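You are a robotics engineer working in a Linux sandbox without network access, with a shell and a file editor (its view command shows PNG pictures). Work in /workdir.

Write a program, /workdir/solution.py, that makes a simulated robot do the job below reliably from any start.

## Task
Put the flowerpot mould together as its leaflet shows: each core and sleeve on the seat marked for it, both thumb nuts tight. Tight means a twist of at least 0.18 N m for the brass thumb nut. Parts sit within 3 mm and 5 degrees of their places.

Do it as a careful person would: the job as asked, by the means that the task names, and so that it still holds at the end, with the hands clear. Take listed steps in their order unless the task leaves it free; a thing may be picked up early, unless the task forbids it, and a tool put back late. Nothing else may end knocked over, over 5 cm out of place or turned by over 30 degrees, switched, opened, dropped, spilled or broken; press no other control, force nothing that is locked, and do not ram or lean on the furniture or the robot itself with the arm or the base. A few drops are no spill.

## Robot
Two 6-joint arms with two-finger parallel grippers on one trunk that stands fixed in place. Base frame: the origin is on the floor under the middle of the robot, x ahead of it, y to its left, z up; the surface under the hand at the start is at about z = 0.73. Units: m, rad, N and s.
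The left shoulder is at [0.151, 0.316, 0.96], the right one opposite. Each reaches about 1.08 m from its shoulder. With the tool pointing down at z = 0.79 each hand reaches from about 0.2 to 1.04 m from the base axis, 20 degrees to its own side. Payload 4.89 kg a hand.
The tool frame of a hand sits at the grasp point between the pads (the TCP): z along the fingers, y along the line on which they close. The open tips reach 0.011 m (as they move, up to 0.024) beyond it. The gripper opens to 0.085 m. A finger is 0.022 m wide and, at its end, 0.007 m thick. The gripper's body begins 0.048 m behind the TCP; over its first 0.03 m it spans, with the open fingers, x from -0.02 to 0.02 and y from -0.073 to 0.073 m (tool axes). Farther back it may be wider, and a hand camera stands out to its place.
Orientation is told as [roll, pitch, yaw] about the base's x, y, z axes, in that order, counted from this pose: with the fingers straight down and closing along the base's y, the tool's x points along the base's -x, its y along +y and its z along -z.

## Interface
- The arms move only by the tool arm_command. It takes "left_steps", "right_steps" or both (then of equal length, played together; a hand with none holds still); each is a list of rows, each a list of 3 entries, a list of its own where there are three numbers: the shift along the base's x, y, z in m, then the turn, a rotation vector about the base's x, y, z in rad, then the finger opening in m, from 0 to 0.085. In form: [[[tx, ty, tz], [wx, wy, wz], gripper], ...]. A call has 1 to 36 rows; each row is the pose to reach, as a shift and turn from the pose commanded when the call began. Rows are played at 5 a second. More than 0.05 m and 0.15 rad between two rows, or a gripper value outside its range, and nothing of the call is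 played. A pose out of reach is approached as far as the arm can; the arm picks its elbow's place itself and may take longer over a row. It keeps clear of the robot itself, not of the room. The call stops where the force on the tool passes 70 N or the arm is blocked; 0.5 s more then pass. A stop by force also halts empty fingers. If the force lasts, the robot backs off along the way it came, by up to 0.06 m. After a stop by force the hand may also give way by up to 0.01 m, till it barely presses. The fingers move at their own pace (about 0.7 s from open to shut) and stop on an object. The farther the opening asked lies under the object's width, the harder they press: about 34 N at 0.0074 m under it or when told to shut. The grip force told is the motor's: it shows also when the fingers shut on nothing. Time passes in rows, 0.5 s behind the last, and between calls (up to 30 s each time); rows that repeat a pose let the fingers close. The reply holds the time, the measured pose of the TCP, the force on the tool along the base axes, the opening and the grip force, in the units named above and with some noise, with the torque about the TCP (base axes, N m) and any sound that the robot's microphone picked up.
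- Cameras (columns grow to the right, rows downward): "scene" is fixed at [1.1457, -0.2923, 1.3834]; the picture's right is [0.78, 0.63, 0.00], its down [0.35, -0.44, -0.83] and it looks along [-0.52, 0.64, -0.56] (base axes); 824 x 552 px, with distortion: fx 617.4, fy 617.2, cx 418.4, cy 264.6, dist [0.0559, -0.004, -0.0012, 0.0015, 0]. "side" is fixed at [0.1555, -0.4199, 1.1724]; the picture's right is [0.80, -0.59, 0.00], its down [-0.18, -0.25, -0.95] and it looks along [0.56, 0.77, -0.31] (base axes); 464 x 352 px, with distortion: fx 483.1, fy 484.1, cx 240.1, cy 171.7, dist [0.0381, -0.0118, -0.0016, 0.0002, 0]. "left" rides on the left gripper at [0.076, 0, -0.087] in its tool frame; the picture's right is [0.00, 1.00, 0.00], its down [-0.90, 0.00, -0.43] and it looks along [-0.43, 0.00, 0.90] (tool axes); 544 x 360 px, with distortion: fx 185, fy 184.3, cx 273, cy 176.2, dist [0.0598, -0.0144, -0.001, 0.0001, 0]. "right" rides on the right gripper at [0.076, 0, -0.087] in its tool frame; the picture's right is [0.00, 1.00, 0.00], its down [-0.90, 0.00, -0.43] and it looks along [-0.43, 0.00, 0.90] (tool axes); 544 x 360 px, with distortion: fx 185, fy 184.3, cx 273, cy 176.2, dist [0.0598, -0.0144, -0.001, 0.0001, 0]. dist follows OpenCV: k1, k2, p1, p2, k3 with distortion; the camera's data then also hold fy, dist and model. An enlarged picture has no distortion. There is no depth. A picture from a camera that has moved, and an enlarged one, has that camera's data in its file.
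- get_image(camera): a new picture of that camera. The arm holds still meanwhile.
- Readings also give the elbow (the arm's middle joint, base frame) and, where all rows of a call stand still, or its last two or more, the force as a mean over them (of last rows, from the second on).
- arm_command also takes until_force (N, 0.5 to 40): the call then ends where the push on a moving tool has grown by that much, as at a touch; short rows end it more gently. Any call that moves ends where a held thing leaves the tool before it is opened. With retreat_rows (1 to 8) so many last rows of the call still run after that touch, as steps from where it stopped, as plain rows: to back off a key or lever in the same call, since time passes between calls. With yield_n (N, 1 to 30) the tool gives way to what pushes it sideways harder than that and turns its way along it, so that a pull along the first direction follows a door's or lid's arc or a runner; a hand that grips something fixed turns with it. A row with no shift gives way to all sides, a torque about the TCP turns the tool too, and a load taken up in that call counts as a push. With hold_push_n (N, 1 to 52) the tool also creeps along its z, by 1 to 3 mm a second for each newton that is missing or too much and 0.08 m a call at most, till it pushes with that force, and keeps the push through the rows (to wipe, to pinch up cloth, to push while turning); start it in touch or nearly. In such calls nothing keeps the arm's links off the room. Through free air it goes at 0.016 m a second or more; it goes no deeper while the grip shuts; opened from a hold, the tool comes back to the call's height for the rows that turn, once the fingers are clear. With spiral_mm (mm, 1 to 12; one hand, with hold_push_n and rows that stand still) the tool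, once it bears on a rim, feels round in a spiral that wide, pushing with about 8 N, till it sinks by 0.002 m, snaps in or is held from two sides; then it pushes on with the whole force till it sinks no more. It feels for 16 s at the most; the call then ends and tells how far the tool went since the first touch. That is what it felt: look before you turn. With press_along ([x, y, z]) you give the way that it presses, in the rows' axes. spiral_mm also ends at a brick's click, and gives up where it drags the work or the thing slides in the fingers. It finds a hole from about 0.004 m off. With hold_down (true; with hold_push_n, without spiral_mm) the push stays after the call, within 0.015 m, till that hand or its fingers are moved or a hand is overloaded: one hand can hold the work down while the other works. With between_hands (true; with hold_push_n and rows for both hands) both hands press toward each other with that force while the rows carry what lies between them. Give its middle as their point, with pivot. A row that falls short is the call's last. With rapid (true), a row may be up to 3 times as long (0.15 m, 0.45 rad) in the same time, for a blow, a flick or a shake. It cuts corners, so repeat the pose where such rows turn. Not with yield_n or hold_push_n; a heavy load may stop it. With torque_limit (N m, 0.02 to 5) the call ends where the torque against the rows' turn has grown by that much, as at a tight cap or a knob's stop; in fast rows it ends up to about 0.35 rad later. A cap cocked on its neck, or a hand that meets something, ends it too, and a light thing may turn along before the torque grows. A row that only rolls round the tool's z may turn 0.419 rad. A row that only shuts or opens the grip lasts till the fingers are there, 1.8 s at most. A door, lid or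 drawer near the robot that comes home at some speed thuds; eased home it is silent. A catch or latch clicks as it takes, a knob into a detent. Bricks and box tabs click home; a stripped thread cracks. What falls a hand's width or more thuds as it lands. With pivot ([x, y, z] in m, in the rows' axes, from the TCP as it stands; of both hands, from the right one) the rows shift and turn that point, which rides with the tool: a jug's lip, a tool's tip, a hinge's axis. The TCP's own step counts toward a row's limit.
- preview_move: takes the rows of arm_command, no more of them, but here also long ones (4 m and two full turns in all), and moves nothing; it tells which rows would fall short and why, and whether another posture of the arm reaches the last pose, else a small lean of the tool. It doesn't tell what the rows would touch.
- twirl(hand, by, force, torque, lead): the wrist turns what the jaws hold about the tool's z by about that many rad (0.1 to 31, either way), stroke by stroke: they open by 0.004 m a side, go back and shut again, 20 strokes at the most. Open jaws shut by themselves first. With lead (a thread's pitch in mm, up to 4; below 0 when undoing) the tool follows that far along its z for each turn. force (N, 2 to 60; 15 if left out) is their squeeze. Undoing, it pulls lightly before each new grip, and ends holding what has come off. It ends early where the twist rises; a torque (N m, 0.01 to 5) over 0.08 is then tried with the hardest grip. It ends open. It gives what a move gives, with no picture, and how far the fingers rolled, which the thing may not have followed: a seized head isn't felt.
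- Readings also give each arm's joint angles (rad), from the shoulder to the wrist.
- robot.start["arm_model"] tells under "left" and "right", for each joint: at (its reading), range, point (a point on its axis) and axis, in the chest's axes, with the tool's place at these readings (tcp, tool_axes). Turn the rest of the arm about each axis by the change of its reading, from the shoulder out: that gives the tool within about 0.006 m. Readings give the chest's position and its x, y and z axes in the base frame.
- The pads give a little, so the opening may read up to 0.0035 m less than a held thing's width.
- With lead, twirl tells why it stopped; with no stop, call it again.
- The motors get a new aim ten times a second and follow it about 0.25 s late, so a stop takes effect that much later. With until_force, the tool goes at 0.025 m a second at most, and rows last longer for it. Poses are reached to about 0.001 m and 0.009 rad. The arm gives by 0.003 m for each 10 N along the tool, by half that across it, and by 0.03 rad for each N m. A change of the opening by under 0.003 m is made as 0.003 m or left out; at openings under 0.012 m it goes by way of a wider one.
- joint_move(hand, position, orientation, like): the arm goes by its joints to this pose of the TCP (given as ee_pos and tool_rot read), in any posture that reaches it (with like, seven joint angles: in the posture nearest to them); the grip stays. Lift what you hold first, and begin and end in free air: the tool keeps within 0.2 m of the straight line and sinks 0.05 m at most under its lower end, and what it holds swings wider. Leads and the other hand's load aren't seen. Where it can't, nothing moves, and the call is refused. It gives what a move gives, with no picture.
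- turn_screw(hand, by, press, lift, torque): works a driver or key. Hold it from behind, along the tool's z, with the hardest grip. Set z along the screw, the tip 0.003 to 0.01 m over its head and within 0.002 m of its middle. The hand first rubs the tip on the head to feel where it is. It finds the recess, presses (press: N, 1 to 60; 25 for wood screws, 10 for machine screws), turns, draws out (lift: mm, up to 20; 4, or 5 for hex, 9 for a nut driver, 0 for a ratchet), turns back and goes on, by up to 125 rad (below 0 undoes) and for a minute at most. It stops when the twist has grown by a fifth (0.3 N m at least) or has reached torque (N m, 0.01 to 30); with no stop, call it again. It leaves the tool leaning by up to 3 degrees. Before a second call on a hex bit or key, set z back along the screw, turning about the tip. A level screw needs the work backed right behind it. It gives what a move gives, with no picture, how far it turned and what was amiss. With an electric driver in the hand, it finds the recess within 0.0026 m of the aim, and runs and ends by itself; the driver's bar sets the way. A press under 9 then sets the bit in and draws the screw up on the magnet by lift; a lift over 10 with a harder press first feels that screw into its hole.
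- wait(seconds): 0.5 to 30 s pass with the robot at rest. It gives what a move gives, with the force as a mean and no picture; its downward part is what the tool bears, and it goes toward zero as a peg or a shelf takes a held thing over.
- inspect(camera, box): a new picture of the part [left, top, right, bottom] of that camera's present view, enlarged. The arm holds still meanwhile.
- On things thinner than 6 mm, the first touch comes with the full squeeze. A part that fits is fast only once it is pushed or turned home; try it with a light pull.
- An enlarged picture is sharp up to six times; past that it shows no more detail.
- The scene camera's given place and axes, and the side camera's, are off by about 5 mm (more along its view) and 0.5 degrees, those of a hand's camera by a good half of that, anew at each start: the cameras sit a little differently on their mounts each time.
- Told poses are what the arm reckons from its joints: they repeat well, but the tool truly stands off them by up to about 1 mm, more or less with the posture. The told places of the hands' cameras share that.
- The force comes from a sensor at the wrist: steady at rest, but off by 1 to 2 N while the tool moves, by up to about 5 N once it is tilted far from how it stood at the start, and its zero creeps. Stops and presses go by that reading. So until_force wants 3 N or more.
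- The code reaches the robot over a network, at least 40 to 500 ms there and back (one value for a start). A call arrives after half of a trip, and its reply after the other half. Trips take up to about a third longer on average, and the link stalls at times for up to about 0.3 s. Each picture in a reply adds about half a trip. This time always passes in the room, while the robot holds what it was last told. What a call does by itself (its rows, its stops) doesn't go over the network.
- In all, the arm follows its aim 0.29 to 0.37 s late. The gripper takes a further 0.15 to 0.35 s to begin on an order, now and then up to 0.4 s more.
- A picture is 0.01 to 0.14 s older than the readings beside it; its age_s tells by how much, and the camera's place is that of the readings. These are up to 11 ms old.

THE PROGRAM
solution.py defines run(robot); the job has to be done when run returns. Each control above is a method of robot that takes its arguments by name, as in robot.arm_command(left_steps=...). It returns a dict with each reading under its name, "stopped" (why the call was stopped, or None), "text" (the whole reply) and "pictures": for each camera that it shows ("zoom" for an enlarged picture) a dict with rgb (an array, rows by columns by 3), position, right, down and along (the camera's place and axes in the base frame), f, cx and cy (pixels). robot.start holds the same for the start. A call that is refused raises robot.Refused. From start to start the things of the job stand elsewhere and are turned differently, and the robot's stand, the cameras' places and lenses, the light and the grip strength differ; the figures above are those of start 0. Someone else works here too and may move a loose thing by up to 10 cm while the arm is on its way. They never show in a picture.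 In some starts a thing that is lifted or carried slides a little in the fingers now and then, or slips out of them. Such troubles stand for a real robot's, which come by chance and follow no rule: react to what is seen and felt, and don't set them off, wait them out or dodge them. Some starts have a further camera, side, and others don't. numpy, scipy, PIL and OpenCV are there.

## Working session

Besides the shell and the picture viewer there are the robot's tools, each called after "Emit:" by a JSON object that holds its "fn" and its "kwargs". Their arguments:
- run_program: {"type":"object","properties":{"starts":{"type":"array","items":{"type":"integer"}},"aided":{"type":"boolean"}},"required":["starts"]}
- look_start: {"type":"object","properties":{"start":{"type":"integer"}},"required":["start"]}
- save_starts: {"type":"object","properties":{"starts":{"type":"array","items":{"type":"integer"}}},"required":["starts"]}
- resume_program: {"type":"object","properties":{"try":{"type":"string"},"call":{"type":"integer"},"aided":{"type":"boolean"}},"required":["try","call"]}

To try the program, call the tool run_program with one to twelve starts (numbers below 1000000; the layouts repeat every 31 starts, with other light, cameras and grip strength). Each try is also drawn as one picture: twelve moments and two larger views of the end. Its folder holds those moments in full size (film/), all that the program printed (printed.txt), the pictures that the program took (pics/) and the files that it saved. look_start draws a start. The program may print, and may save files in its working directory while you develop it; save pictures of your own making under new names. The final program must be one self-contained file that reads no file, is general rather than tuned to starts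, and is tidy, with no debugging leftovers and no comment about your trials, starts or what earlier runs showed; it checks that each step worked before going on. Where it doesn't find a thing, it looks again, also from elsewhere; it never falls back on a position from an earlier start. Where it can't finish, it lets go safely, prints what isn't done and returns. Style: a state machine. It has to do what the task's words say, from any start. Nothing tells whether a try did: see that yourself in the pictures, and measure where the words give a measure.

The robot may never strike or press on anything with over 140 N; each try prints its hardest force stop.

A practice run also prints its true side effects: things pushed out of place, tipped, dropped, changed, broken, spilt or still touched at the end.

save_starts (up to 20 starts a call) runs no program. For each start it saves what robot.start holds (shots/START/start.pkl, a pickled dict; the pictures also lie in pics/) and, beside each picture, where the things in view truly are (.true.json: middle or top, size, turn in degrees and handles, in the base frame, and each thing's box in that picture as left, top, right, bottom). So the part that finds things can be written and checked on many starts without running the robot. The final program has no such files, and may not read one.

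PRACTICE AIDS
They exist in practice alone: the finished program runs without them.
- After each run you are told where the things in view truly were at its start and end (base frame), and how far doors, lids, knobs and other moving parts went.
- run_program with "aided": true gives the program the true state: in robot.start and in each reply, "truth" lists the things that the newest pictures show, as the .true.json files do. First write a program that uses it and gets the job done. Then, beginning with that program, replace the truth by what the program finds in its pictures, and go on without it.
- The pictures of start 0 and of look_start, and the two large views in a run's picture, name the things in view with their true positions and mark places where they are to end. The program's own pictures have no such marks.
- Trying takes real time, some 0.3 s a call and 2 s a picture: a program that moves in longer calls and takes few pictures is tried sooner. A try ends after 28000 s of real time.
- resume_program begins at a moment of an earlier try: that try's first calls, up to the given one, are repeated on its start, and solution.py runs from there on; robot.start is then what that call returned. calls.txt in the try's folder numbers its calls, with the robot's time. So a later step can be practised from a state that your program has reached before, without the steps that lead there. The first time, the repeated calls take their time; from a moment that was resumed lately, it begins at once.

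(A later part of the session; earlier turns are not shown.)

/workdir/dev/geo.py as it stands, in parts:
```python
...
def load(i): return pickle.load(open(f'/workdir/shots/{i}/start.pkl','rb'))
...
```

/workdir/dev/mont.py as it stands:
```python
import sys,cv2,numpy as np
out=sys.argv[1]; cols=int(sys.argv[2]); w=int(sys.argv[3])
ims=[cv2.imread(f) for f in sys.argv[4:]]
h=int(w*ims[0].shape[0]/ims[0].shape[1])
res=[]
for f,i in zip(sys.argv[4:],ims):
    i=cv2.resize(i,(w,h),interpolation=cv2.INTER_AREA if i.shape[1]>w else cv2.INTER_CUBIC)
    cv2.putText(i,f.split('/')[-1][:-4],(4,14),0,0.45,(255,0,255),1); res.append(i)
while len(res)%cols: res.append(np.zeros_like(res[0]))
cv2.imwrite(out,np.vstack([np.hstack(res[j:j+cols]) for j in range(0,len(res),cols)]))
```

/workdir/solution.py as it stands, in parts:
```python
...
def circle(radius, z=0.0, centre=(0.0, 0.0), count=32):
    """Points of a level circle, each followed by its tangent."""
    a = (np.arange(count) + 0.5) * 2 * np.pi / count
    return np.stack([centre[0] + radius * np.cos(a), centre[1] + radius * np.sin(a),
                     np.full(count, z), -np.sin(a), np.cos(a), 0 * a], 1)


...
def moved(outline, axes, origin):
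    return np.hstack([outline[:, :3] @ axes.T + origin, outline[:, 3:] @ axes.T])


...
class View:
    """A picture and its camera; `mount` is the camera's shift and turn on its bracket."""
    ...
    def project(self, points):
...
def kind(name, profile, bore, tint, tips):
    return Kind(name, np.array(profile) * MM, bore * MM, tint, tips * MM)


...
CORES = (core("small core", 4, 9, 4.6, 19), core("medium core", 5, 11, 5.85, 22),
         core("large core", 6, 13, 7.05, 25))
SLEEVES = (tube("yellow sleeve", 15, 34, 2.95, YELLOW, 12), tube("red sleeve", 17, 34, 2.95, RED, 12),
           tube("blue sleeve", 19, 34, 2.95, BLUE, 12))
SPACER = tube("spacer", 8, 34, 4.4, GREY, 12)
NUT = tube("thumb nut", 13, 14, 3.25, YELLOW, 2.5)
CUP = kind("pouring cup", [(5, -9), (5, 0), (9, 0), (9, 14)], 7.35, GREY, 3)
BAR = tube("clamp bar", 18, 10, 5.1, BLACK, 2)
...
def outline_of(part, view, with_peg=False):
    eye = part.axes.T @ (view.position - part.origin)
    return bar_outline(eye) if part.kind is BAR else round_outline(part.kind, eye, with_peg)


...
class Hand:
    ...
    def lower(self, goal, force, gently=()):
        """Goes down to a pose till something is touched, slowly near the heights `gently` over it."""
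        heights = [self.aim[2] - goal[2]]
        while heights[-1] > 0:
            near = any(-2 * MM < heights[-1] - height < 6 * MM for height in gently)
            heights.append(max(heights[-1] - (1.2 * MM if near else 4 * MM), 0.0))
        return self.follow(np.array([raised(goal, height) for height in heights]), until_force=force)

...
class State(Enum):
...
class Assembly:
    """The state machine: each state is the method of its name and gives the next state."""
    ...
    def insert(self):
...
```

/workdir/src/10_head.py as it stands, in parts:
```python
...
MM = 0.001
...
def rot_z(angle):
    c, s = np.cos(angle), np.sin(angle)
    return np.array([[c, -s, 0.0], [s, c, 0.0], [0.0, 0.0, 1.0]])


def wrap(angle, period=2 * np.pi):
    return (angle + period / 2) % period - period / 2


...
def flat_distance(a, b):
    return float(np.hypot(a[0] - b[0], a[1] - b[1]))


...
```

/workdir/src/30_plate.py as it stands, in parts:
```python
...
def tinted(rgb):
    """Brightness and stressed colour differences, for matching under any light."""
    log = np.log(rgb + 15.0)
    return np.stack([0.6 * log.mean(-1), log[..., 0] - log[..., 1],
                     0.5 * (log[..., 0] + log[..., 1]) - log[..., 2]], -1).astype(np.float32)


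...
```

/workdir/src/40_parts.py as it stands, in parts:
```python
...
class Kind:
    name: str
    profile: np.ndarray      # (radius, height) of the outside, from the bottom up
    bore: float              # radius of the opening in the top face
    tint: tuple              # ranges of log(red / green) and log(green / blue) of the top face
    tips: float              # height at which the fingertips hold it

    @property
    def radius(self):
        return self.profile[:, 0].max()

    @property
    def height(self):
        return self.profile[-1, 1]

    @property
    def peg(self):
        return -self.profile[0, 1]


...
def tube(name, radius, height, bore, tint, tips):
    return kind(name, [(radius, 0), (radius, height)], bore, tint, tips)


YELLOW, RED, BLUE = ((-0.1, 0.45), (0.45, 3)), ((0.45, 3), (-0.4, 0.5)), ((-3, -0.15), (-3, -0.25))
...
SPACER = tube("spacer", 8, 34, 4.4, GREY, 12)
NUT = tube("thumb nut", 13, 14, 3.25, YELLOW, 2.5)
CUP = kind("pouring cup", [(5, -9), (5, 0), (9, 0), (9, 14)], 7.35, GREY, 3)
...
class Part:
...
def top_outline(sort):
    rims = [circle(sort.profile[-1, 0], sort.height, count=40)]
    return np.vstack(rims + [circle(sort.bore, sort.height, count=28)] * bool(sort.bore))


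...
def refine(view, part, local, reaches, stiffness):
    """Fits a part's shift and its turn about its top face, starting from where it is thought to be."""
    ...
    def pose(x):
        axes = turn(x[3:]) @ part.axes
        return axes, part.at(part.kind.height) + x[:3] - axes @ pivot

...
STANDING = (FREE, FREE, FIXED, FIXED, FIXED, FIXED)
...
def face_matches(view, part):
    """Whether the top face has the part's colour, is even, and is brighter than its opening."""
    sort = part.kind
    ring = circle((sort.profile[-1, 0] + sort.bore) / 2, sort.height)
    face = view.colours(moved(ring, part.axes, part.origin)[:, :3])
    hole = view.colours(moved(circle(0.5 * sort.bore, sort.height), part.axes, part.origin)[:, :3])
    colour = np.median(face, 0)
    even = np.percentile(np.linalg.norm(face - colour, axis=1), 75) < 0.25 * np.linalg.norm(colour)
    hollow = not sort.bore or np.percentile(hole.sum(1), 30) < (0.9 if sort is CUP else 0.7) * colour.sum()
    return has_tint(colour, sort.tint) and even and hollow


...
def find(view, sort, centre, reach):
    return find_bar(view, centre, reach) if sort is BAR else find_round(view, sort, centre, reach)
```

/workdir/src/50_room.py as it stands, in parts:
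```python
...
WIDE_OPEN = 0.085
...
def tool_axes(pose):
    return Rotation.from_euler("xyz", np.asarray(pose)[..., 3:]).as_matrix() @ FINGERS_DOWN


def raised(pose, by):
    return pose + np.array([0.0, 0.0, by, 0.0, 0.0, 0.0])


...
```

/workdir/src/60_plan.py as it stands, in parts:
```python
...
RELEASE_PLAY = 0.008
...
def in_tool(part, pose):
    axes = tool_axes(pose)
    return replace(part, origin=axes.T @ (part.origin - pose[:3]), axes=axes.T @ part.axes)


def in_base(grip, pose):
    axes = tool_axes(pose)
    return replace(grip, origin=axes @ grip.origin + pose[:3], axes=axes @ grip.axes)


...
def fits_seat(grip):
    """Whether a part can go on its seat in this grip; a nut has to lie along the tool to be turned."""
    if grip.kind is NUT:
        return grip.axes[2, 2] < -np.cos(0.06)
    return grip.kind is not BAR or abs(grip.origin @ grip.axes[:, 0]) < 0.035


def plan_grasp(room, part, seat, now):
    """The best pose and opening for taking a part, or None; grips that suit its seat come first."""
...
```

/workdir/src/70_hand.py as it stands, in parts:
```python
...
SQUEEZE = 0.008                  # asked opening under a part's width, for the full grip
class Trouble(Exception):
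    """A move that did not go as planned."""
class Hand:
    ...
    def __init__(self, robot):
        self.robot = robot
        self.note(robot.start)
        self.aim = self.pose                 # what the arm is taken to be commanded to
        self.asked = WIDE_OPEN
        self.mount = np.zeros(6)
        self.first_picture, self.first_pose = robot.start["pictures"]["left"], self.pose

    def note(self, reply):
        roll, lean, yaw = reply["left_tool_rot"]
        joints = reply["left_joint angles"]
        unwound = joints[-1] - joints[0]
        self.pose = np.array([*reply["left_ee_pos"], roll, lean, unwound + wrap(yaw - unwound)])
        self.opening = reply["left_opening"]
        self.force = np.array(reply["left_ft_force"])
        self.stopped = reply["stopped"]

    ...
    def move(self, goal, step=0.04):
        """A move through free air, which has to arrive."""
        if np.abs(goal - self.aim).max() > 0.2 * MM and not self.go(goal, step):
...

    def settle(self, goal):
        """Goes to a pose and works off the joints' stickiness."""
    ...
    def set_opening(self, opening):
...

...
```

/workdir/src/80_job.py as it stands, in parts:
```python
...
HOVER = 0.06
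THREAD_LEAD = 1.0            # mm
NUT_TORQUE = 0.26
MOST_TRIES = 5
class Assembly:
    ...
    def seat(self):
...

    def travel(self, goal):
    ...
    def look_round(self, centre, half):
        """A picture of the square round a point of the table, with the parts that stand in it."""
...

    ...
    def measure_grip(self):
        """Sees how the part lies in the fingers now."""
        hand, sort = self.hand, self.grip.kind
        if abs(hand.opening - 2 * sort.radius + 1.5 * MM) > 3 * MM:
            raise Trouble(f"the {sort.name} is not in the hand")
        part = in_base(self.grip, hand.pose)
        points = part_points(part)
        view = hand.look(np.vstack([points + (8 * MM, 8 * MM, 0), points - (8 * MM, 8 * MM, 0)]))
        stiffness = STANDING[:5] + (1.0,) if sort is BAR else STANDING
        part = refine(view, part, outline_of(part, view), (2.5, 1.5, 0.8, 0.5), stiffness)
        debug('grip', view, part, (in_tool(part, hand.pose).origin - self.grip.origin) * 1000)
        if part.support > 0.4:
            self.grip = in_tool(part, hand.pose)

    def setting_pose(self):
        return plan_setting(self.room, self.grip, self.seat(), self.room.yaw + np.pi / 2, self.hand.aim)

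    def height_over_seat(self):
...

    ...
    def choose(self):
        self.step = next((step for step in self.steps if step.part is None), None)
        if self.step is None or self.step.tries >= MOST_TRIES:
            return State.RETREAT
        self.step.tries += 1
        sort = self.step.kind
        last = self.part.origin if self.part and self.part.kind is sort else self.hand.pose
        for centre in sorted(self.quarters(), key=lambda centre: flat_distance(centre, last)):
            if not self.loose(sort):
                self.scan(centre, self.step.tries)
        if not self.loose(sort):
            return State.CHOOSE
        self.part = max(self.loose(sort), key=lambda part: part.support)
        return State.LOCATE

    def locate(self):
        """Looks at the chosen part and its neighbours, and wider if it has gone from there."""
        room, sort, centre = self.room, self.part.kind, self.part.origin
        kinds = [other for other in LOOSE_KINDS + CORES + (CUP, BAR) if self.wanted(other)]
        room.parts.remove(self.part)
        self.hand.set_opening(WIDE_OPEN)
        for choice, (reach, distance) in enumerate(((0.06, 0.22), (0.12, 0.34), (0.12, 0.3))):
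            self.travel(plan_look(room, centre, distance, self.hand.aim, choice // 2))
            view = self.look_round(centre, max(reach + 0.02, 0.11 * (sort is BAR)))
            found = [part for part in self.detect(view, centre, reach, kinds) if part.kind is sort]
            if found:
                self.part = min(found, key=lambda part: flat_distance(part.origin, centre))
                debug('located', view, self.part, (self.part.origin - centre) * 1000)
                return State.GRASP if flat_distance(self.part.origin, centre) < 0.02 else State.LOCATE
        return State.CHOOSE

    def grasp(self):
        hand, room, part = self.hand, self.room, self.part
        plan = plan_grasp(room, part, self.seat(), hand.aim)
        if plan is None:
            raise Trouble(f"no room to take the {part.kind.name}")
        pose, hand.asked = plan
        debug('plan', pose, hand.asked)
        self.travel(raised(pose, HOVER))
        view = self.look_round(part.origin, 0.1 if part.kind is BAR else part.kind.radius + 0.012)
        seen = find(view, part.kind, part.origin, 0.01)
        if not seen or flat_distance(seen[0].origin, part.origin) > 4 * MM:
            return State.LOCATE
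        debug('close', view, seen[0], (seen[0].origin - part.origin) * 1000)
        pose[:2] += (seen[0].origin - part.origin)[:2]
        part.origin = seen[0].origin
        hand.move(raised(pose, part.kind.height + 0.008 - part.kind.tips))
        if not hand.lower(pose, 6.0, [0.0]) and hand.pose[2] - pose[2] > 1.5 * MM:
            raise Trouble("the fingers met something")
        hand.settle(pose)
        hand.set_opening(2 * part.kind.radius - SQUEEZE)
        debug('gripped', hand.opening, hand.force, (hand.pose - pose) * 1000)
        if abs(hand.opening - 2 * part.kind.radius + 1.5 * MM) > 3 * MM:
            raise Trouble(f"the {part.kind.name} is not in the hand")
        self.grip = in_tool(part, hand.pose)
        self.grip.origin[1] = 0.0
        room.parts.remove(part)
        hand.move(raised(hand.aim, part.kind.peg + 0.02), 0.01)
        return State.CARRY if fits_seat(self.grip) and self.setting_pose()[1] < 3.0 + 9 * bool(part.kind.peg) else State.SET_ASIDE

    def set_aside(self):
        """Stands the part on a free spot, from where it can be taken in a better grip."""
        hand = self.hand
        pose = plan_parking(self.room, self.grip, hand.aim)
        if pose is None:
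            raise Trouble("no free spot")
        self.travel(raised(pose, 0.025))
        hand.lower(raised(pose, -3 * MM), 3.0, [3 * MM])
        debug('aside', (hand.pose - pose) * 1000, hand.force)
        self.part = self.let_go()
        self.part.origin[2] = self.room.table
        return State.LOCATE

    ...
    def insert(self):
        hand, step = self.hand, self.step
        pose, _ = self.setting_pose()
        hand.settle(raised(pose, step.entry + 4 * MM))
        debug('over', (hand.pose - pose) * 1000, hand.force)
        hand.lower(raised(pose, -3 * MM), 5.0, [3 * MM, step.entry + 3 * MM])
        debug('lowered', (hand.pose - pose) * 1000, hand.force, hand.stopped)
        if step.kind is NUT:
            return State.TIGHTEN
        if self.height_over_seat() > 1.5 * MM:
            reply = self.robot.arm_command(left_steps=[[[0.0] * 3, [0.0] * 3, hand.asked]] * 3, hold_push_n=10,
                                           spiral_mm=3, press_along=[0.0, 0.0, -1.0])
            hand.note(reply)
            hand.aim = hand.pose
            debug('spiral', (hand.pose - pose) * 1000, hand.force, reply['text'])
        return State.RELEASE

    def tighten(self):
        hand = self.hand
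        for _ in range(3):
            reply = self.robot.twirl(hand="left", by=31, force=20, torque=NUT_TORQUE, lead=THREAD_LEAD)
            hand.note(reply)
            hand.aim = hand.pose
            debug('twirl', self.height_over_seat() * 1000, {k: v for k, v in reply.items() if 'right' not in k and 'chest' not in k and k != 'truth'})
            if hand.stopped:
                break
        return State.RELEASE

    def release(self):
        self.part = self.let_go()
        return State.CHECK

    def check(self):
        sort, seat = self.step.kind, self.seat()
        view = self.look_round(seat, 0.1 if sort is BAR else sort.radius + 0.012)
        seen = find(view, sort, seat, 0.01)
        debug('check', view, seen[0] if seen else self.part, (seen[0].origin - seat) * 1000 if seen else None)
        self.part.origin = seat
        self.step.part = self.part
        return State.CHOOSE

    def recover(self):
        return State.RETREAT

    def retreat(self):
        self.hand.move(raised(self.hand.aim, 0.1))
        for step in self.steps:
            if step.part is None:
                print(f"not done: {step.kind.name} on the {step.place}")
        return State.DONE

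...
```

View /workdir/dev/m.png

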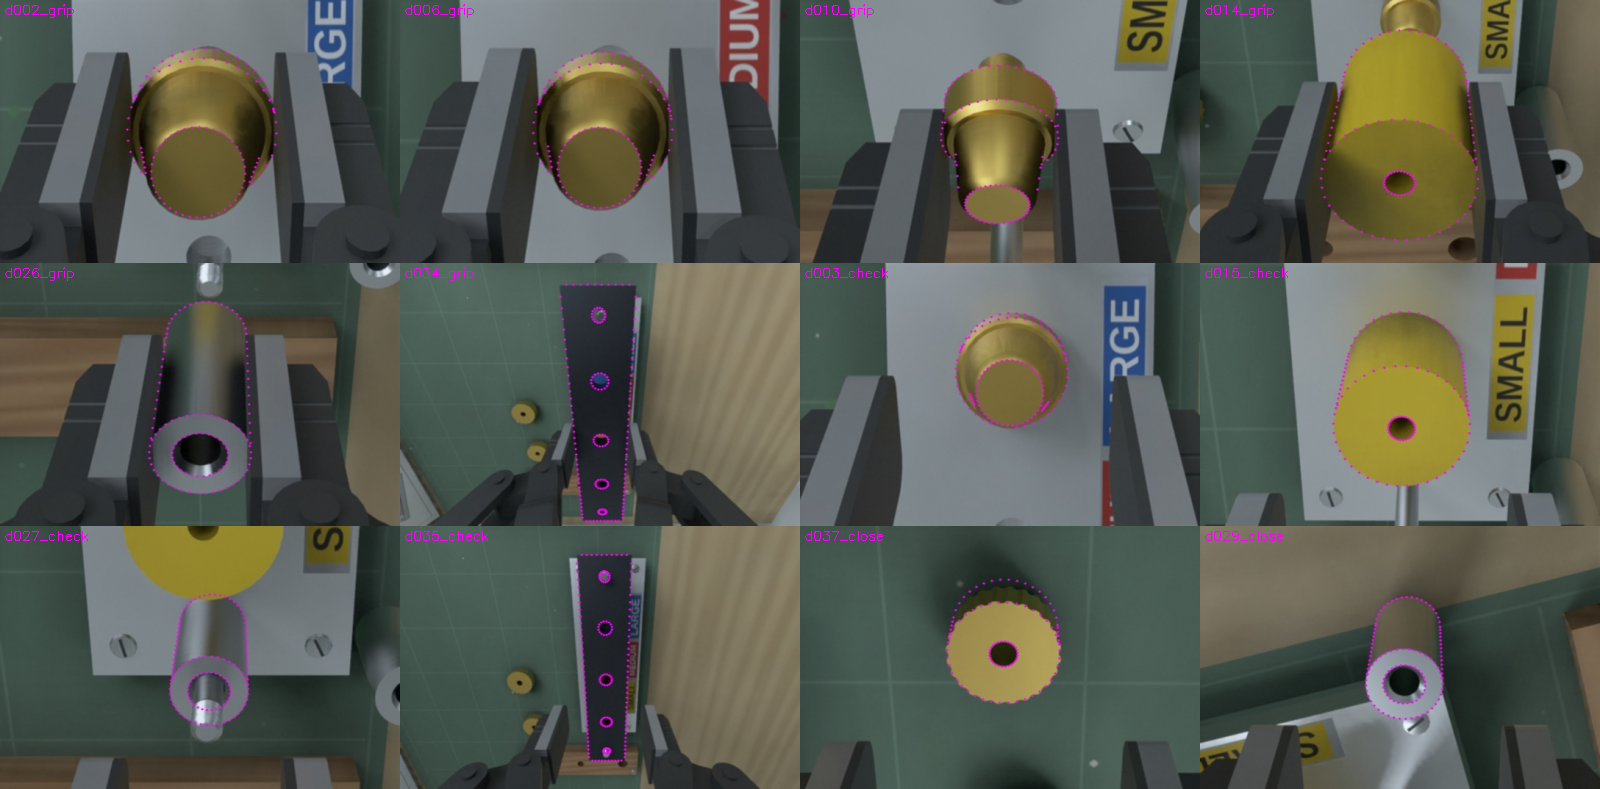

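```bash
cd /workdir && grep ' grip ' runs/009_start16/log.txt; cat > dev/tail.py <<'EOF'


# ================================================================ development only
import pickle as _pickle, traceback as _traceback, builtins as _builtins, io as _io, base64 as _base64
np.set_printoptions(suppress=True, linewidth=250, precision=1)
_LOG, _SHOTS, _NOW, _STATES = [], [], [0.0, 0], {}
_KINDS = {k.name: k for k in CORES + SLEEVES + (SPACER, NUT, CUP, BAR)}
_RESUME = None

def _log(text):
    _LOG.append(f"{_NOW[0]:.0f} #{_NOW[1]} {text}")

def print(*a):
    _log("** " + " ".join(map(str, a)))
    if not str(a[0]).startswith('not done'): _builtins.print(*[str(x)[:400] for x in a])

def _draw(view, part, name):
    im = np.clip(255 * (view.rgb / 255) ** 0.8, 0, 255).astype(np.uint8)[:, :, ::-1].copy()
    for u, v in view.project(moved(outline_of(part, view), part.axes, part.origin)[:, :3]):
        if abs(u) < 2000 and abs(v) < 2000: cv2.circle(im, (int(u * 16), int(v * 16)), 16, (255, 0, 255), -1, cv2.LINE_AA, 4)
    cv2.imwrite(name, im)

def debug(tag, *a):
    a = list(a)
    if a and isinstance(a[0], View):
        view, part = a[:2]
        name = f"d{_NOW[1]:03d}_{tag}.jpg"
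        _draw(view, part, name)
        _SHOTS.append((_NOW[1], tag, view.mount, part.kind.name, part.origin.copy(), part.axes.copy()))
        a = [f"s{part.support:.2f}"] + a[2:]
    _log(f"{tag} " + " ".join(np.array2string(x, precision=3 if tag in ('plan', 'plate', 'calibrated') else 1) if isinstance(x, np.ndarray) else f"{x:.4g}" if isinstance(x, float) else str(x) for x in a))

_vinit = View.__init__
def _init(self, picture, mount=None):
    _vinit(self, picture, mount); self.mount = mount
View.__init__ = _init

class _Recorder:
    def __init__(s, robot):
        s.robot = robot; s.start = robot.start; s.Refused = robot.Refused; s.log = [('start', {}, robot.start)]
    def __getattr__(s, name):
        def call(**kw):
            r = getattr(s.robot, name)(**kw)
            s.log.append((name, kw, r)); _NOW[0] = r.get('time_s', _NOW[0]); _NOW[1] += 1
            if r.get('stopped') and 'changed by as much' not in r['stopped']: _log(f"stopped: {r['stopped'].split('; the commanded')[0]}")
            odd = [l for l in r.get('text', '').split('\n') if 'sound' in l or 'heard' in l]
            if odd: _log(' | '.join(odd))
            return r
        return call

class _P(_pickle.Pickler):
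    def persistent_id(s, o):
        if isinstance(o, Kind): return ('k', o.name)
        if isinstance(o, _Recorder): return ('r',)
        if isinstance(o, type) and o.__name__ in ('Part', 'Step', 'Room'): return ('c', o.__name__)

def _freeze(job):
    f = _io.BytesIO()
    _P(f).dump(({k: v for k, v in job.__dict__.items() if k != 'hand' and not callable(v) or k == 'robot'},
                {k: v for k, v in job.hand.__dict__.items() if not k.startswith('first')}))
    return f.getvalue()

def _thaw(job, data, rec):
    class U(_pickle.Unpickler):
        def persistent_load(s, p): return _KINDS[p[1]] if p[0] == 'k' else globals()[p[1]] if p[0] == 'c' else rec
    a, b = U(_io.BytesIO(data)).load()
    job.__dict__.update(a); job.hand.__dict__.update(b)

def run(robot):
    if _RESUME:
        r = robot.get_image(camera='left'); robot.start = {**robot.start, **r}
    rec = _Recorder(robot)
    job = Assembly(rec)
    if _RESUME:
        _thaw(job, _base64.b64decode(_RESUME[2]), rec); _NOW[1] = _RESUME[0] + 1
        job.park = lambda: State[_RESUME[1]]
    for st in State:
        if hasattr(job, st.name.lower()):
            def wrapped(f=getattr(job, st.name.lower()), st=st):
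                if st.name in ('CHOOSE', 'RECOVER', 'RETREAT', 'SET_ASIDE', 'TIGHTEN'): _log(f"> {st.name}")
                if st.name == 'LOCATE': _log(f"> LOCATE {job.part.kind.name}")
                _STATES[(_NOW[1], st.name)] = _freeze(job)
                return f()
            setattr(job, st.name.lower(), wrapped)
    try:
        job.run()
    except Exception:
        print(_traceback.format_exc()[-400:]); _log(_traceback.format_exc())
    _builtins.print('left:', sum(s.part is None for s in job.steps))
    open('log.txt', 'w').write('\n'.join(_LOG) + '\n')
    _pickle.dump(rec.log, open('rec.pkl', 'wb')); _pickle.dump(_SHOTS, open('shots.pkl', 'wb')); _pickle.dump(_STATES, open('states.pkl', 'wb'))
EOF
cat > dev/build.sh <<'EOF'
#!/bin/bash
# build.sh [run-dir call STATE]
cd /workdir; cat src/*.py dev/tail.py > solution.py
if [ -n "$1" ]; then python3 - "$@" <<'PY'
import sys,pickle,base64
S=pickle.load(open(f'runs/{sys.argv[1]}/states.pkl','rb')); k=(int(sys.argv[2]),sys.argv[3])
open('solution.py','a').write(f"\n_RESUME = ({k[0]}, {k[1]!r}, {base64.b64encode(S[k])!r})\n")
PY
fi
python3 -c "import solution" && wc -l solution.py
EOF
dev/build.sh && mkdir -p /tmp/rp && cd /tmp/rp && python3 - <<'EOF'
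import sys,pickle; sys.path.insert(0,'/workdir'); import solution
log=pickle.load(open('/workdir/runs/009_start4/rec.pkl','rb'))
class R:
    start=log[0][2]; Refused=KeyError; i=0
    def __getattr__(s,n):
        def c(**kw):
            s.i+=1; assert log[s.i][0]==n; return log[s.i][2]
        return c
solution.run(R())
S=pickle.load(open('states.pkl','rb')); print(list(S)[-8:], len(list(S.values())[-1])); pickle.dump(S,open('/workdir/runs/009_start4/states.pkl','wb'))
EOF
sed -n '1,3p;250,256p' /workdir/runs/009_start4/calls.txt | cut -c1-150; cd /workdir; python3 - <<'EOF'
import pickle,cv2,numpy as np
log=pickle.load(open('runs/006_start1/log.pkl','rb'))
print([(i,e['tag']) for i,e in enumerate(log)])
ims=[e['pic']['rgb'][:,:,::-1] for e in log if 'nut' in e['tag']]
ims=[cv2.resize((255*(i/255.)**0.7).astype(np.uint8),(544,360)) for i in ims][:3]
cv2.imwrite('dev/m.png',np.hstack(ims))
EOF
```

```text
90 grip d002_grip.jpg large core s0.84 [0.17 0.68 0.03]
139 grip d006_grip.jpg medium core s0.82 [0.24 0.93 0.08]
189 grip d010_grip.jpg small core s0.83 [-0.35  0.83 -0.06]
1313 solution.py
GRASP: the thumb nut is not in the hand
left: 5
[(242, 'INSERT'), (249, 'RELEASE'), (251, 'CHECK'), (252, 'CHOOSE'), (252, 'LOCATE'), (256, 'GRASP'), (261, 'RECOVER'), (261, 'RETREAT')] 5261
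1 2.7 s arm_command
2 5.2 s arm_command
3 5.5 s inspect
250 457.3 s arm_command
251 459.3 s arm_command
252 459.7 s inspect
253 462.4 s arm_command
254 466.0 s arm_command
255 469.6 s arm_command
256 470.1 s inspect
[(0, 'survey'), (1, 'survey'), (2, 'plate'), (3, 'plate'), (4, 'plate'), (5, 'plate'), (6, 'plate'), (7, 'plate'), (8, 'plate'), (9, 'plate'), (10, 'plate'), (11, 'part'), (12, 'part'), (13, 'part'), (14, 'part'), (15, 'part'), (16, 'part'), (17, 'part'), (18, 'part'), (19, 'part'), (20, 'part'), (21, 'fingers'), (22, 'f'), (23, 'fingers'), (24, 'gripper'), (25, 'gripper'), (26, 'gripper'), (27, 'gripper')]Traceback (most recent call last):
  File "<stdin>", line 6, in <module>
    return _nx.concatenate(arrs, 1, dtype=dtype, casting=casting)
           ~~~~~~~~~~~~~~~^^^^^^^^^^^^^^^^^^^^^^^^^^^^^^^^^^^^^^^
ValueError: need at least one array to concatenate
```

View /workdir/dev/m.png

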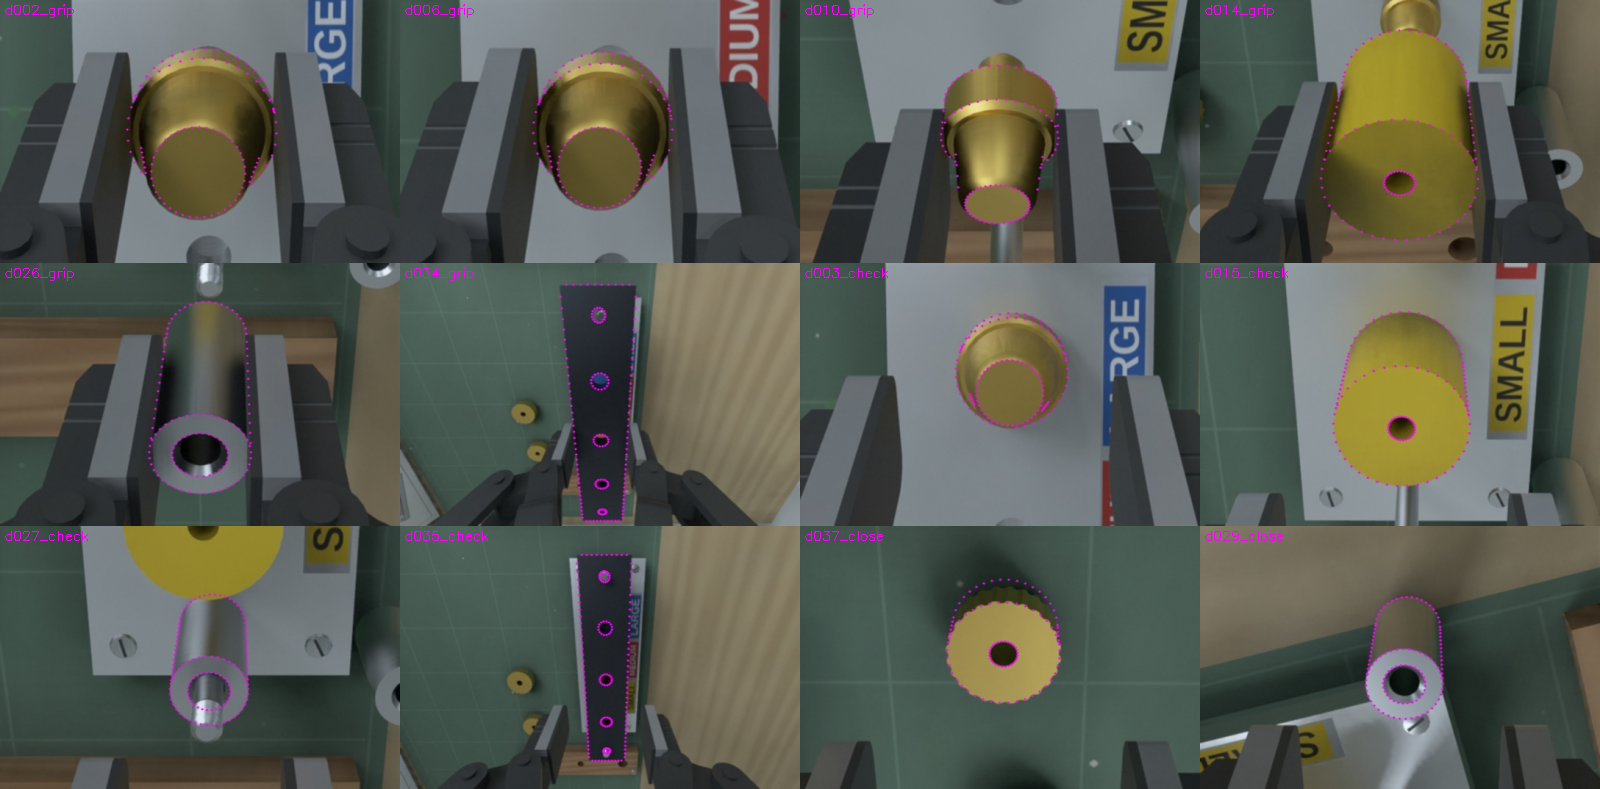

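```bash
cd /workdir && python3 - <<'EOF'
s=open('src/80_job.py').read()
s=s.replace('''        hand.settle(pose)
        hand.set_opening(2 * part.kind.radius - SQUEEZE)
''','''        view = self.look_round(part.origin, 0.1 if part.kind is BAR else part.kind.radius + 0.006)
        seen = find(view, part.kind, part.origin, 0.01)
        if not seen or flat_distance(seen[0].origin, part.origin) > 2 * MM:
            raise Trouble(f"the {part.kind.name} is not between the fingers")
        debug('between', view, seen[0], (seen[0].origin - part.origin) * 1000)
        pose[:2] += (seen[0].origin - part.origin)[:2]
        part.origin = seen[0].origin
        hand.settle(pose)
        hand.set_opening(2 * part.kind.radius - SQUEEZE)
''')
s=s.replace('''    def recover(self):
        return State.RETREAT
''','''    def recover(self):
        hand = self.hand
        if self.grip or self.step is None or self.step.tries >= MOST_TRIES:
            return State.RETREAT
        self.step.tries += 1
        hand.set_opening(2 * self.part.kind.radius + RELEASE_PLAY)
        hand.move(raised(hand.aim, HOVER), 0.02)
        return State.LOCATE
''')
s=s.replace("{k: v for k, v in reply.items() if 'right' not in k and 'chest' not in k and k != 'truth'})","[l for l in reply['text'].split('\\n') if 'right' not in l[:6] and 'chest' not in l and 'elbow' not in l])")
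s=s.replace("hand.force, hand.stopped)","hand.force, bool(hand.stopped))").replace("hand.force, reply['text'])","hand.force)")
s=s.replace('''            if hand.stopped:
                break
''','''            self.look_round(self.seat(), 0.025)
            if hand.stopped:
                break
''')
open('src/80_job.py','w').write(s)
EOF
dev/build.sh 009_start4 252 CHOOSE
```

```text
1329 solution.py
```

Emit:
{"fn": "resume_program", "kwargs": {"try": "009_start4", "call": 252}}

```text
start 4: the program ran to its end; ended at 778 s after 105 calls; force stops 0; side effects: none; picture: runs/010_start4/film.png
truly, at the start (base frame, m): small brass core middle [0.683, 0.5, 0.748], turned -90.0 degrees; yellow mould sleeve middle [0.873, 0.264, 0.747], turned -65.0 degrees; white pouring cup middle [0.628, 0.205, 0.745], turned -90.0 degrees; medium brass core middle [0.738, 0.5, 0.749], turned -90.0 degrees; red mould sleeve middle [0.758, 0.139, 0.747], turned -77.0 degrees; white pouring cup middle [0.683, 0.205, 0.745], turned -90.0 degrees; large brass core middle [0.628, 0.5, 0.751], turned -90.0 degrees; blue mould sleeve middle [0.521, 0.362, 0.747], turned -10.0 degrees; white pouring cup middle [0.738, 0.205, 0.745], turned -90.0 degrees; black clamp bar middle [0.798, 0.329, 0.735], turned -84.0 degrees; steel spacer middle [0.603, 0.442, 0.747], turned 45.0 degrees; steel spacer middle [0.883, 0.325, 0.747], turned -15.0 degrees; brass thumb nut middle [0.741, 0.381, 0.737], turned -86.0 degrees; brass thumb nut middle [0.734, 0.44, 0.737], turned -83.0 degrees; green door panel middle [0.635, 0.035, 0.789], turned -90.0 degrees; glazed wall pane middle [0.675, 0.035, 0.789], turned -90.0 degrees
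truly, at the end (base frame, m): small brass core middle [0.648, 0.398, 0.749], turned -76.0 degrees; yellow mould sleeve middle [0.649, 0.398, 0.761], turned -64.0 degrees; white pouring cup middle [0.628, 0.205, 0.745], turned -90.0 degrees; medium brass core middle [0.648, 0.355, 0.75], turned 59.0 degrees; red mould sleeve middle [0.648, 0.355, 0.761], turned -77.0 degrees; white pouring cup middle [0.683, 0.205, 0.745], turned -90.0 degrees; large brass core middle [0.648, 0.312, 0.752], turned 120.0 degrees; blue mould sleeve middle [0.648, 0.312, 0.761], turned -10.0 degrees; white pouring cup middle [0.738, 0.205, 0.745], turned -90.0 degrees; black clamp bar middle [0.648, 0.355, 0.783], turned -90.0 degrees; steel spacer middle [0.648, 0.277, 0.761], turned 156.0 degrees; steel spacer middle [0.648, 0.433, 0.761], turned -23.0 degrees; brass thumb nut middle [0.648, 0.433, 0.795], turned 139.0 degrees; brass thumb nut middle [0.816, 0.405, 0.737], turned -89.0 degrees; mould leaflet middle [1.014, 0.369, 0.863], turned -92.0 degrees; grooved white post middle [0.817, 0.074, 0.801], turned -90.0 degrees
GRASP: the thumb nut is not between the fingers
GRASP: the thumb nut is not between the fingers
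GRASP: the thumb nut is not between the fingers
GRASP: the thumb nut is not between the fingers
GRASP: the thumb nut is not between the fingers
GRASP: the thumb nut is not between the fingers
left: 4
```

```bash
cd /workdir/runs/010_start4 && cut -c1-900 log.txt | head -40; ls pics | tail -32 | tr '\n' ' '
```

```text
0 #253 > CHOOSE
0 #253 > LOCATE thumb nut
470 #257 located s0.99 [ 0.1 -0.2 -0. ]
470 #257 plan [ 0.735  0.44   0.757  0.     0.    -1.571] 0.042
473 #259 close s1.00 [-0.1 -0.  -0. ]
478 #262 ** GRASP: the thumb nut is not between the fingers
478 #262 > RECOVER
482 #264 > LOCATE thumb nut
486 #267 located s1.00 [  6.8 -59.1   0. ]
486 #267 > LOCATE thumb nut
490 #270 located s0.99 [-0.1 -0.2 -0. ]
490 #270 plan [ 0.742  0.381  0.757  0.     0.    -1.571] 0.042
492 #272 close s0.97 [ 0.2 -0.2 -0. ]
497 #275 between s1.00 [-0.   0.1 -0. ]
500 #276 gripped 0.026 [-0.1 -0.2  0.6] [ 0.   0.1  0.   0.   2.  -0.2]
511 #281 grip s0.70 [-1.1 -0.6 -0. ]
518 #286 over [ 0.1 -0.6 10.2 -3.   1.  -1.8] [-0.5  0.2 -0.2]
521 #287 lowered [ 0.1 -0.3  5.9 -3.   1.  -1.8] [ 0.  -0.1  0.6] True
521 #287 > TIGHTEN
587 #288 twirl 1.809 ['time_s: 587.3', 'left_ee_pos: [0.649, 0.4333, 0.8166]', 'left_tool_rot: [-0.005, -0.003, -2.443]', 'left_ft_force: [-0.3, -0.2, 0.1]', 'left_mean force: [-0.24, -0.31, 0.0]', 'left_ft_torque: [0.02, -0.02, 0.01]', 'left_opening: 0.0384', 'left_gripper_force: 0.1', 'left_joint angles: [-0.251, 0.483, 0.0, 1.873, 2.351, 1.574, -2.695]', 'fingers rolled: 19.722', 'strokes: 7']
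651 #290 twirl -0.2976 ['time_s: 651.2', 'left_ee_pos: [0.6484, 0.4331, 0.8145]', 'left_tool_rot: [-0.014, 0.009, -2.442]', 'left_ft_force: [-0.2, -0.2, -0.3]', 'left_mean force: [-0.14, -0.19, -0.32]', 'left_ft_torque: [0.03, -0.03, 0.0]', 'left_opening: 0.0384', 'left_gripper_force: 0.2', 'left_joint angles: [-0.244, 0.487, 0.0, 1.878, 2.367, 1.587, -2.688]', 'fingers rolled: 15.708', 'strokes: 6']
677 #292 stopped: the twist at the wrist rose to the torque asked for
677 #292 twirl -1.513 ['time_s: 677.3', 'left_ee_pos: [0.6483, 0.4332, 0.8133]', 'left_tool_rot: [0.0, 0.014, -1.016]', 'left_ft_force: [0.2, -0.3, -0.2]', 'left_mean force: [0.09, -0.12, -0.35]', 'left_ft_torque: [0.04, 0.04, 0.0]', 'left_opening: 0.0384', 'left_gripper_force: 0.2', 'left_joint angles: [-0.246, 0.489, 0.0, 1.876, 2.361, 1.583, -1.264]', 'fingers rolled: 1.379', 'strokes: 3', 'stopped: the twist at the wrist rose to the torque asked for']
681 #296 check s0.90 [ 0.4 -0.   0. ]
681 #296 > CHOOSE
696 #308 > LOCATE thumb nut
704 #311 located s1.00 [-0.2  0.2  0. ]
704 #311 plan [0.817 0.406 0.757 0.    0.    0.   ] 0.042
706 #313 close s0.97 [ 0.2 -0.2 -0. ]
711 #316 ** GRASP: the thumb nut is not between the fingers
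711 #316 > RECOVER
716 #318 > LOCATE thumb nut
720 #321 located s1.00 [-0.1  0.1  0. ]
720 #321 plan [0.817 0.406 0.757 0.    0.    0.   ] 0.042
722 #323 close s0.96 [ 0.1 -0.1  0. ]
728 #326 ** GRASP: the thumb nut is not between the fingers
728 #326 > RECOVER
732 #328 > LOCATE thumb nut
736 #331 located s1.00 [-0.3  0.  -0. ]
736 #331 plan [0.817 0.406 0.757 0.    0.    0.   ] 0.042
356_zoom.json 356_zoom.png 359_zoom.json 359_zoom.png 361_zoom.json 361_zoom.png 364_zoom.json 364_zoom.png 369_zoom.json 369_zoom.png 371_zoom.json 371_zoom.png 375_zoom.json 375_zoom.png 380_zoom.json 380_zoom.png 382_zoom.json 382_zoom.png 385_zoom.json 385_zoom.png 390_zoom.json 390_zoom.png 392_zoom.json 392_zoom.png 395_zoom.json 395_zoom.png 401_zoom.json 401_zoom.png 403_zoom.json 403_zoom.png 406_zoom.json 406_zoom.png 
```

```bash
cd /workdir/runs/010_start4 && python3 ../../dev/mont.py ../../dev/m.png 4 400 d275_between.jpg d281_grip.jpg d296_check.jpg pics/364_zoom.png pics/375_zoom.png $(ls pics/*zoom.png | sed -n '9,11p'); tail -3 printed.txt
```

```text
GRASP: the thumb nut is not between the fingers
GRASP: the thumb nut is not between the fingers
left: 4
```

View /workdir/dev/m.png

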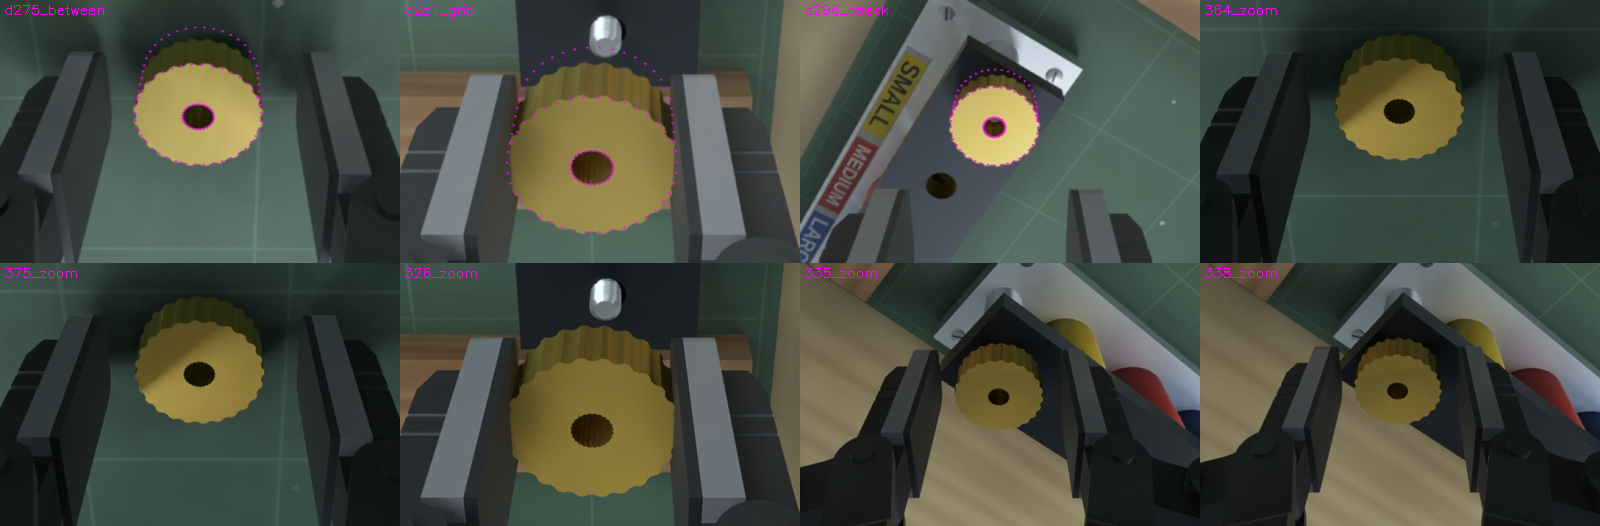

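```bash
cd /workdir && python3 - <<'EOF'
s=open('src/40_parts.py').read()
s=s.replace('NUT = tube("thumb nut", 13, 14, 3.25, YELLOW, 2.5)','NUT = kind("thumb nut", [(7, 0), (7, 5), (13, 5), (13, 14)], 3.25, YELLOW, 4.5)')
s=s.replace('''    even = np.percentile(np.linalg.norm(face - colour, axis=1), 75) < 0.25 * np.linalg.norm(colour)
''','''    even = np.percentile(np.linalg.norm(tinted(face) - tinted(colour), axis=1), 75) < 0.4
''')
s+='''

def confirm(view, part):
    """A standing part measured anew within a few millimetres of its known place; None if it isn't there."""
    if part.kind is BAR:
        seen = refine(view, part, outline_of(part, view), (3, 2, 1.2, 0.8), STANDING[:5] + (1.0,))
    else:
        seen = refine(view, part, top_outline(part.kind), (3, 2, 1.2, 0.6), STANDING)
    return seen if seen.support > 0.55 else None
'''
open('src/40_parts.py','w').write(s)
s=open('src/80_job.py').read()
a=s.index('    def grasp(self):'); b=s.index('    def set_aside(self):')
s=s[:a]+'''    def follow_part(self, pose):
        """Looks at the part that is to be taken and gives the grasp pose shifted to where it is seen."""
        part = self.part
        view = self.look_round(part.origin, 0.1 if part.kind is BAR else part.kind.radius + 0.008)
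        seen = confirm(view, part)
        debug('close', view, seen or part, (seen.origin - part.origin) * 1000 if seen else None)
        if seen is None:
            raise Trouble(f"the {part.kind.name} is not where it was")
        shift = np.append(seen.origin - part.origin, (0.0, 0.0, wrap(seen.yaw - part.yaw)))
        part.origin, part.axes = seen.origin, seen.axes
        return pose + shift

    def grasp(self):
        hand, room, part = self.hand, self.room, self.part
        plan = plan_grasp(room, part, self.seat(), hand.aim)
        if plan is None:
            raise Trouble(f"no room to take the {part.kind.name}")
        pose, hand.asked = plan
        pose[:3] -= hand.middle * tool_axes(pose)[:, 1]
        debug('plan', pose, hand.asked)
        self.travel(raised(pose, HOVER))
        pose = self.follow_part(pose)
        hand.move(raised(pose, part.kind.height + 0.012 - part.kind.tips))
        if not hand.lower(pose, 6.0, [0.0]) and hand.pose[2] - pose[2] > 1.5 * MM:
            raise Trouble("the fingers met something")
        hand.settle(self.follow_part(pose))
        hand.set_opening(2 * part.kind.radius - SQUEEZE)
        debug('gripped', hand.opening, hand.force)
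        if abs(hand.opening - 2 * part.kind.radius + 1.5 * MM) > 3 * MM:
            raise Trouble(f"the {part.kind.name} is not in the hand")
        self.grip = in_tool(part, hand.pose)
        self.grip.origin[1] = hand.middle
        room.parts.remove(part)
        hand.move(raised(hand.aim, part.kind.peg + 0.02), 0.01)
        return State.CARRY if fits_seat(self.grip) and self.setting_pose()[1] < 3.0 + 9 * bool(part.kind.peg) else State.SET_ASIDE

'''+s[b:]
s=s.replace('''            self.grip = in_tool(part, hand.pose)

''','''            self.grip = in_tool(part, hand.pose)
            hand.middles.append(self.grip.origin[1])

''')
a=s.index('    def tighten(self):'); b=s.index('    def release(self):')
s=s[:a]+'''    def tighten(self):
        hand = self.hand
        for _ in range(4):
            reply = self.robot.twirl(hand="left", by=31, force=20, torque=NUT_TORQUE, lead=THREAD_LEAD)
            hand.note(reply)
            hand.aim = hand.pose
            debug('twirl', self.height_over_seat() * 1000, reply['fingers rolled'], reply['strokes'], (hand.pose[:3] - self.seat())[:2] * 1000)
            if hand.stopped:
                break
        if self.step.seat[1] > 0:
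            hand.set_opening(0.0)
            out, start = [], hand.pose[5]
            for _ in range(14):
                rows = [[[0.0] * 3, [0.0, 0.0, -0.012], 0.0]] * 2
                reply = self.robot.arm_command(left_steps=rows)
                hand.note(reply)
                out.append((round(start - hand.pose[5], 3), reply['left_ft_torque'][2]))
                if abs(reply['left_ft_torque'][2]) > 0.36:
                    break
            debug('twist', [(float(a), b) for a, b in out])
            hand.aim = hand.pose
        return State.RELEASE

'''+s[b:]
s=s.replace('''        seen = find(view, sort, seat, 0.01)
        debug('check', view, seen[0] if seen else self.part, (seen[0].origin - seat) * 1000 if seen else None)
        self.part.origin = seat
''','''        self.part.origin, self.part.axes = seat, rot_z(self.room.yaw + np.pi / 2)
        seen = confirm(view, self.part)
        debug('check', view, seen or self.part, (seen.origin - seat) * 1000 if seen else None)
''')
s=s.replace('''        if self.grip or self.step is None or self.step.tries >= MOST_TRIES:
            return State.RETREAT
        self.step.tries += 1
        hand.set_opening(2 * self.part.kind.radius + RELEASE_PLAY)
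        hand.move(raised(hand.aim, HOVER), 0.02)
''','''        if self.step is None or self.step.tries >= MOST_TRIES:
            return State.RETREAT
        self.step.tries += 1
        if self.grip:
            hand.set_opening(hand.asked)
            debug('lost?', hand.opening, hand.pose, in_base(self.grip, hand.pose).origin[2] - self.room.table)
            if abs(hand.opening - 2 * self.part.kind.radius + 1.5 * MM) < 3 * MM:
                hand.move(raised(hand.aim, 0.02))
                return State.CARRY
            self.part = in_base(self.grip, hand.pose)
            self.part.origin[2] = self.room.table
            self.room.parts.append(self.part)
            self.grip = None
        hand.set_opening(2 * self.part.kind.radius + RELEASE_PLAY)
        hand.move(raised(hand.aim, HOVER), 0.02)
''')
s=s.replace("        room.parts.remove(self.part)\n        self.hand.set_opening(WIDE_OPEN)","        room.parts = [part for part in room.parts if part is not self.part]\n        self.hand.set_opening(WIDE_OPEN)")
open('src/80_job.py','w').write(s)
s=open('src/70_hand.py').read()
s=s.replace('''        self.mount = np.zeros(6)
''','''        self.mount = np.zeros(6)
        self.middles = []                    # where held parts were seen along the line of closing
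''').replace('''    def note(self, reply):''','''    @property
    def middle(self):
        return float(np.median(self.middles)) if self.middles else 0.0

    def note(self, reply):''')
open('src/70_hand.py','w').write(s)
EOF
dev/build.sh
```

```text
1363 solution.py
```

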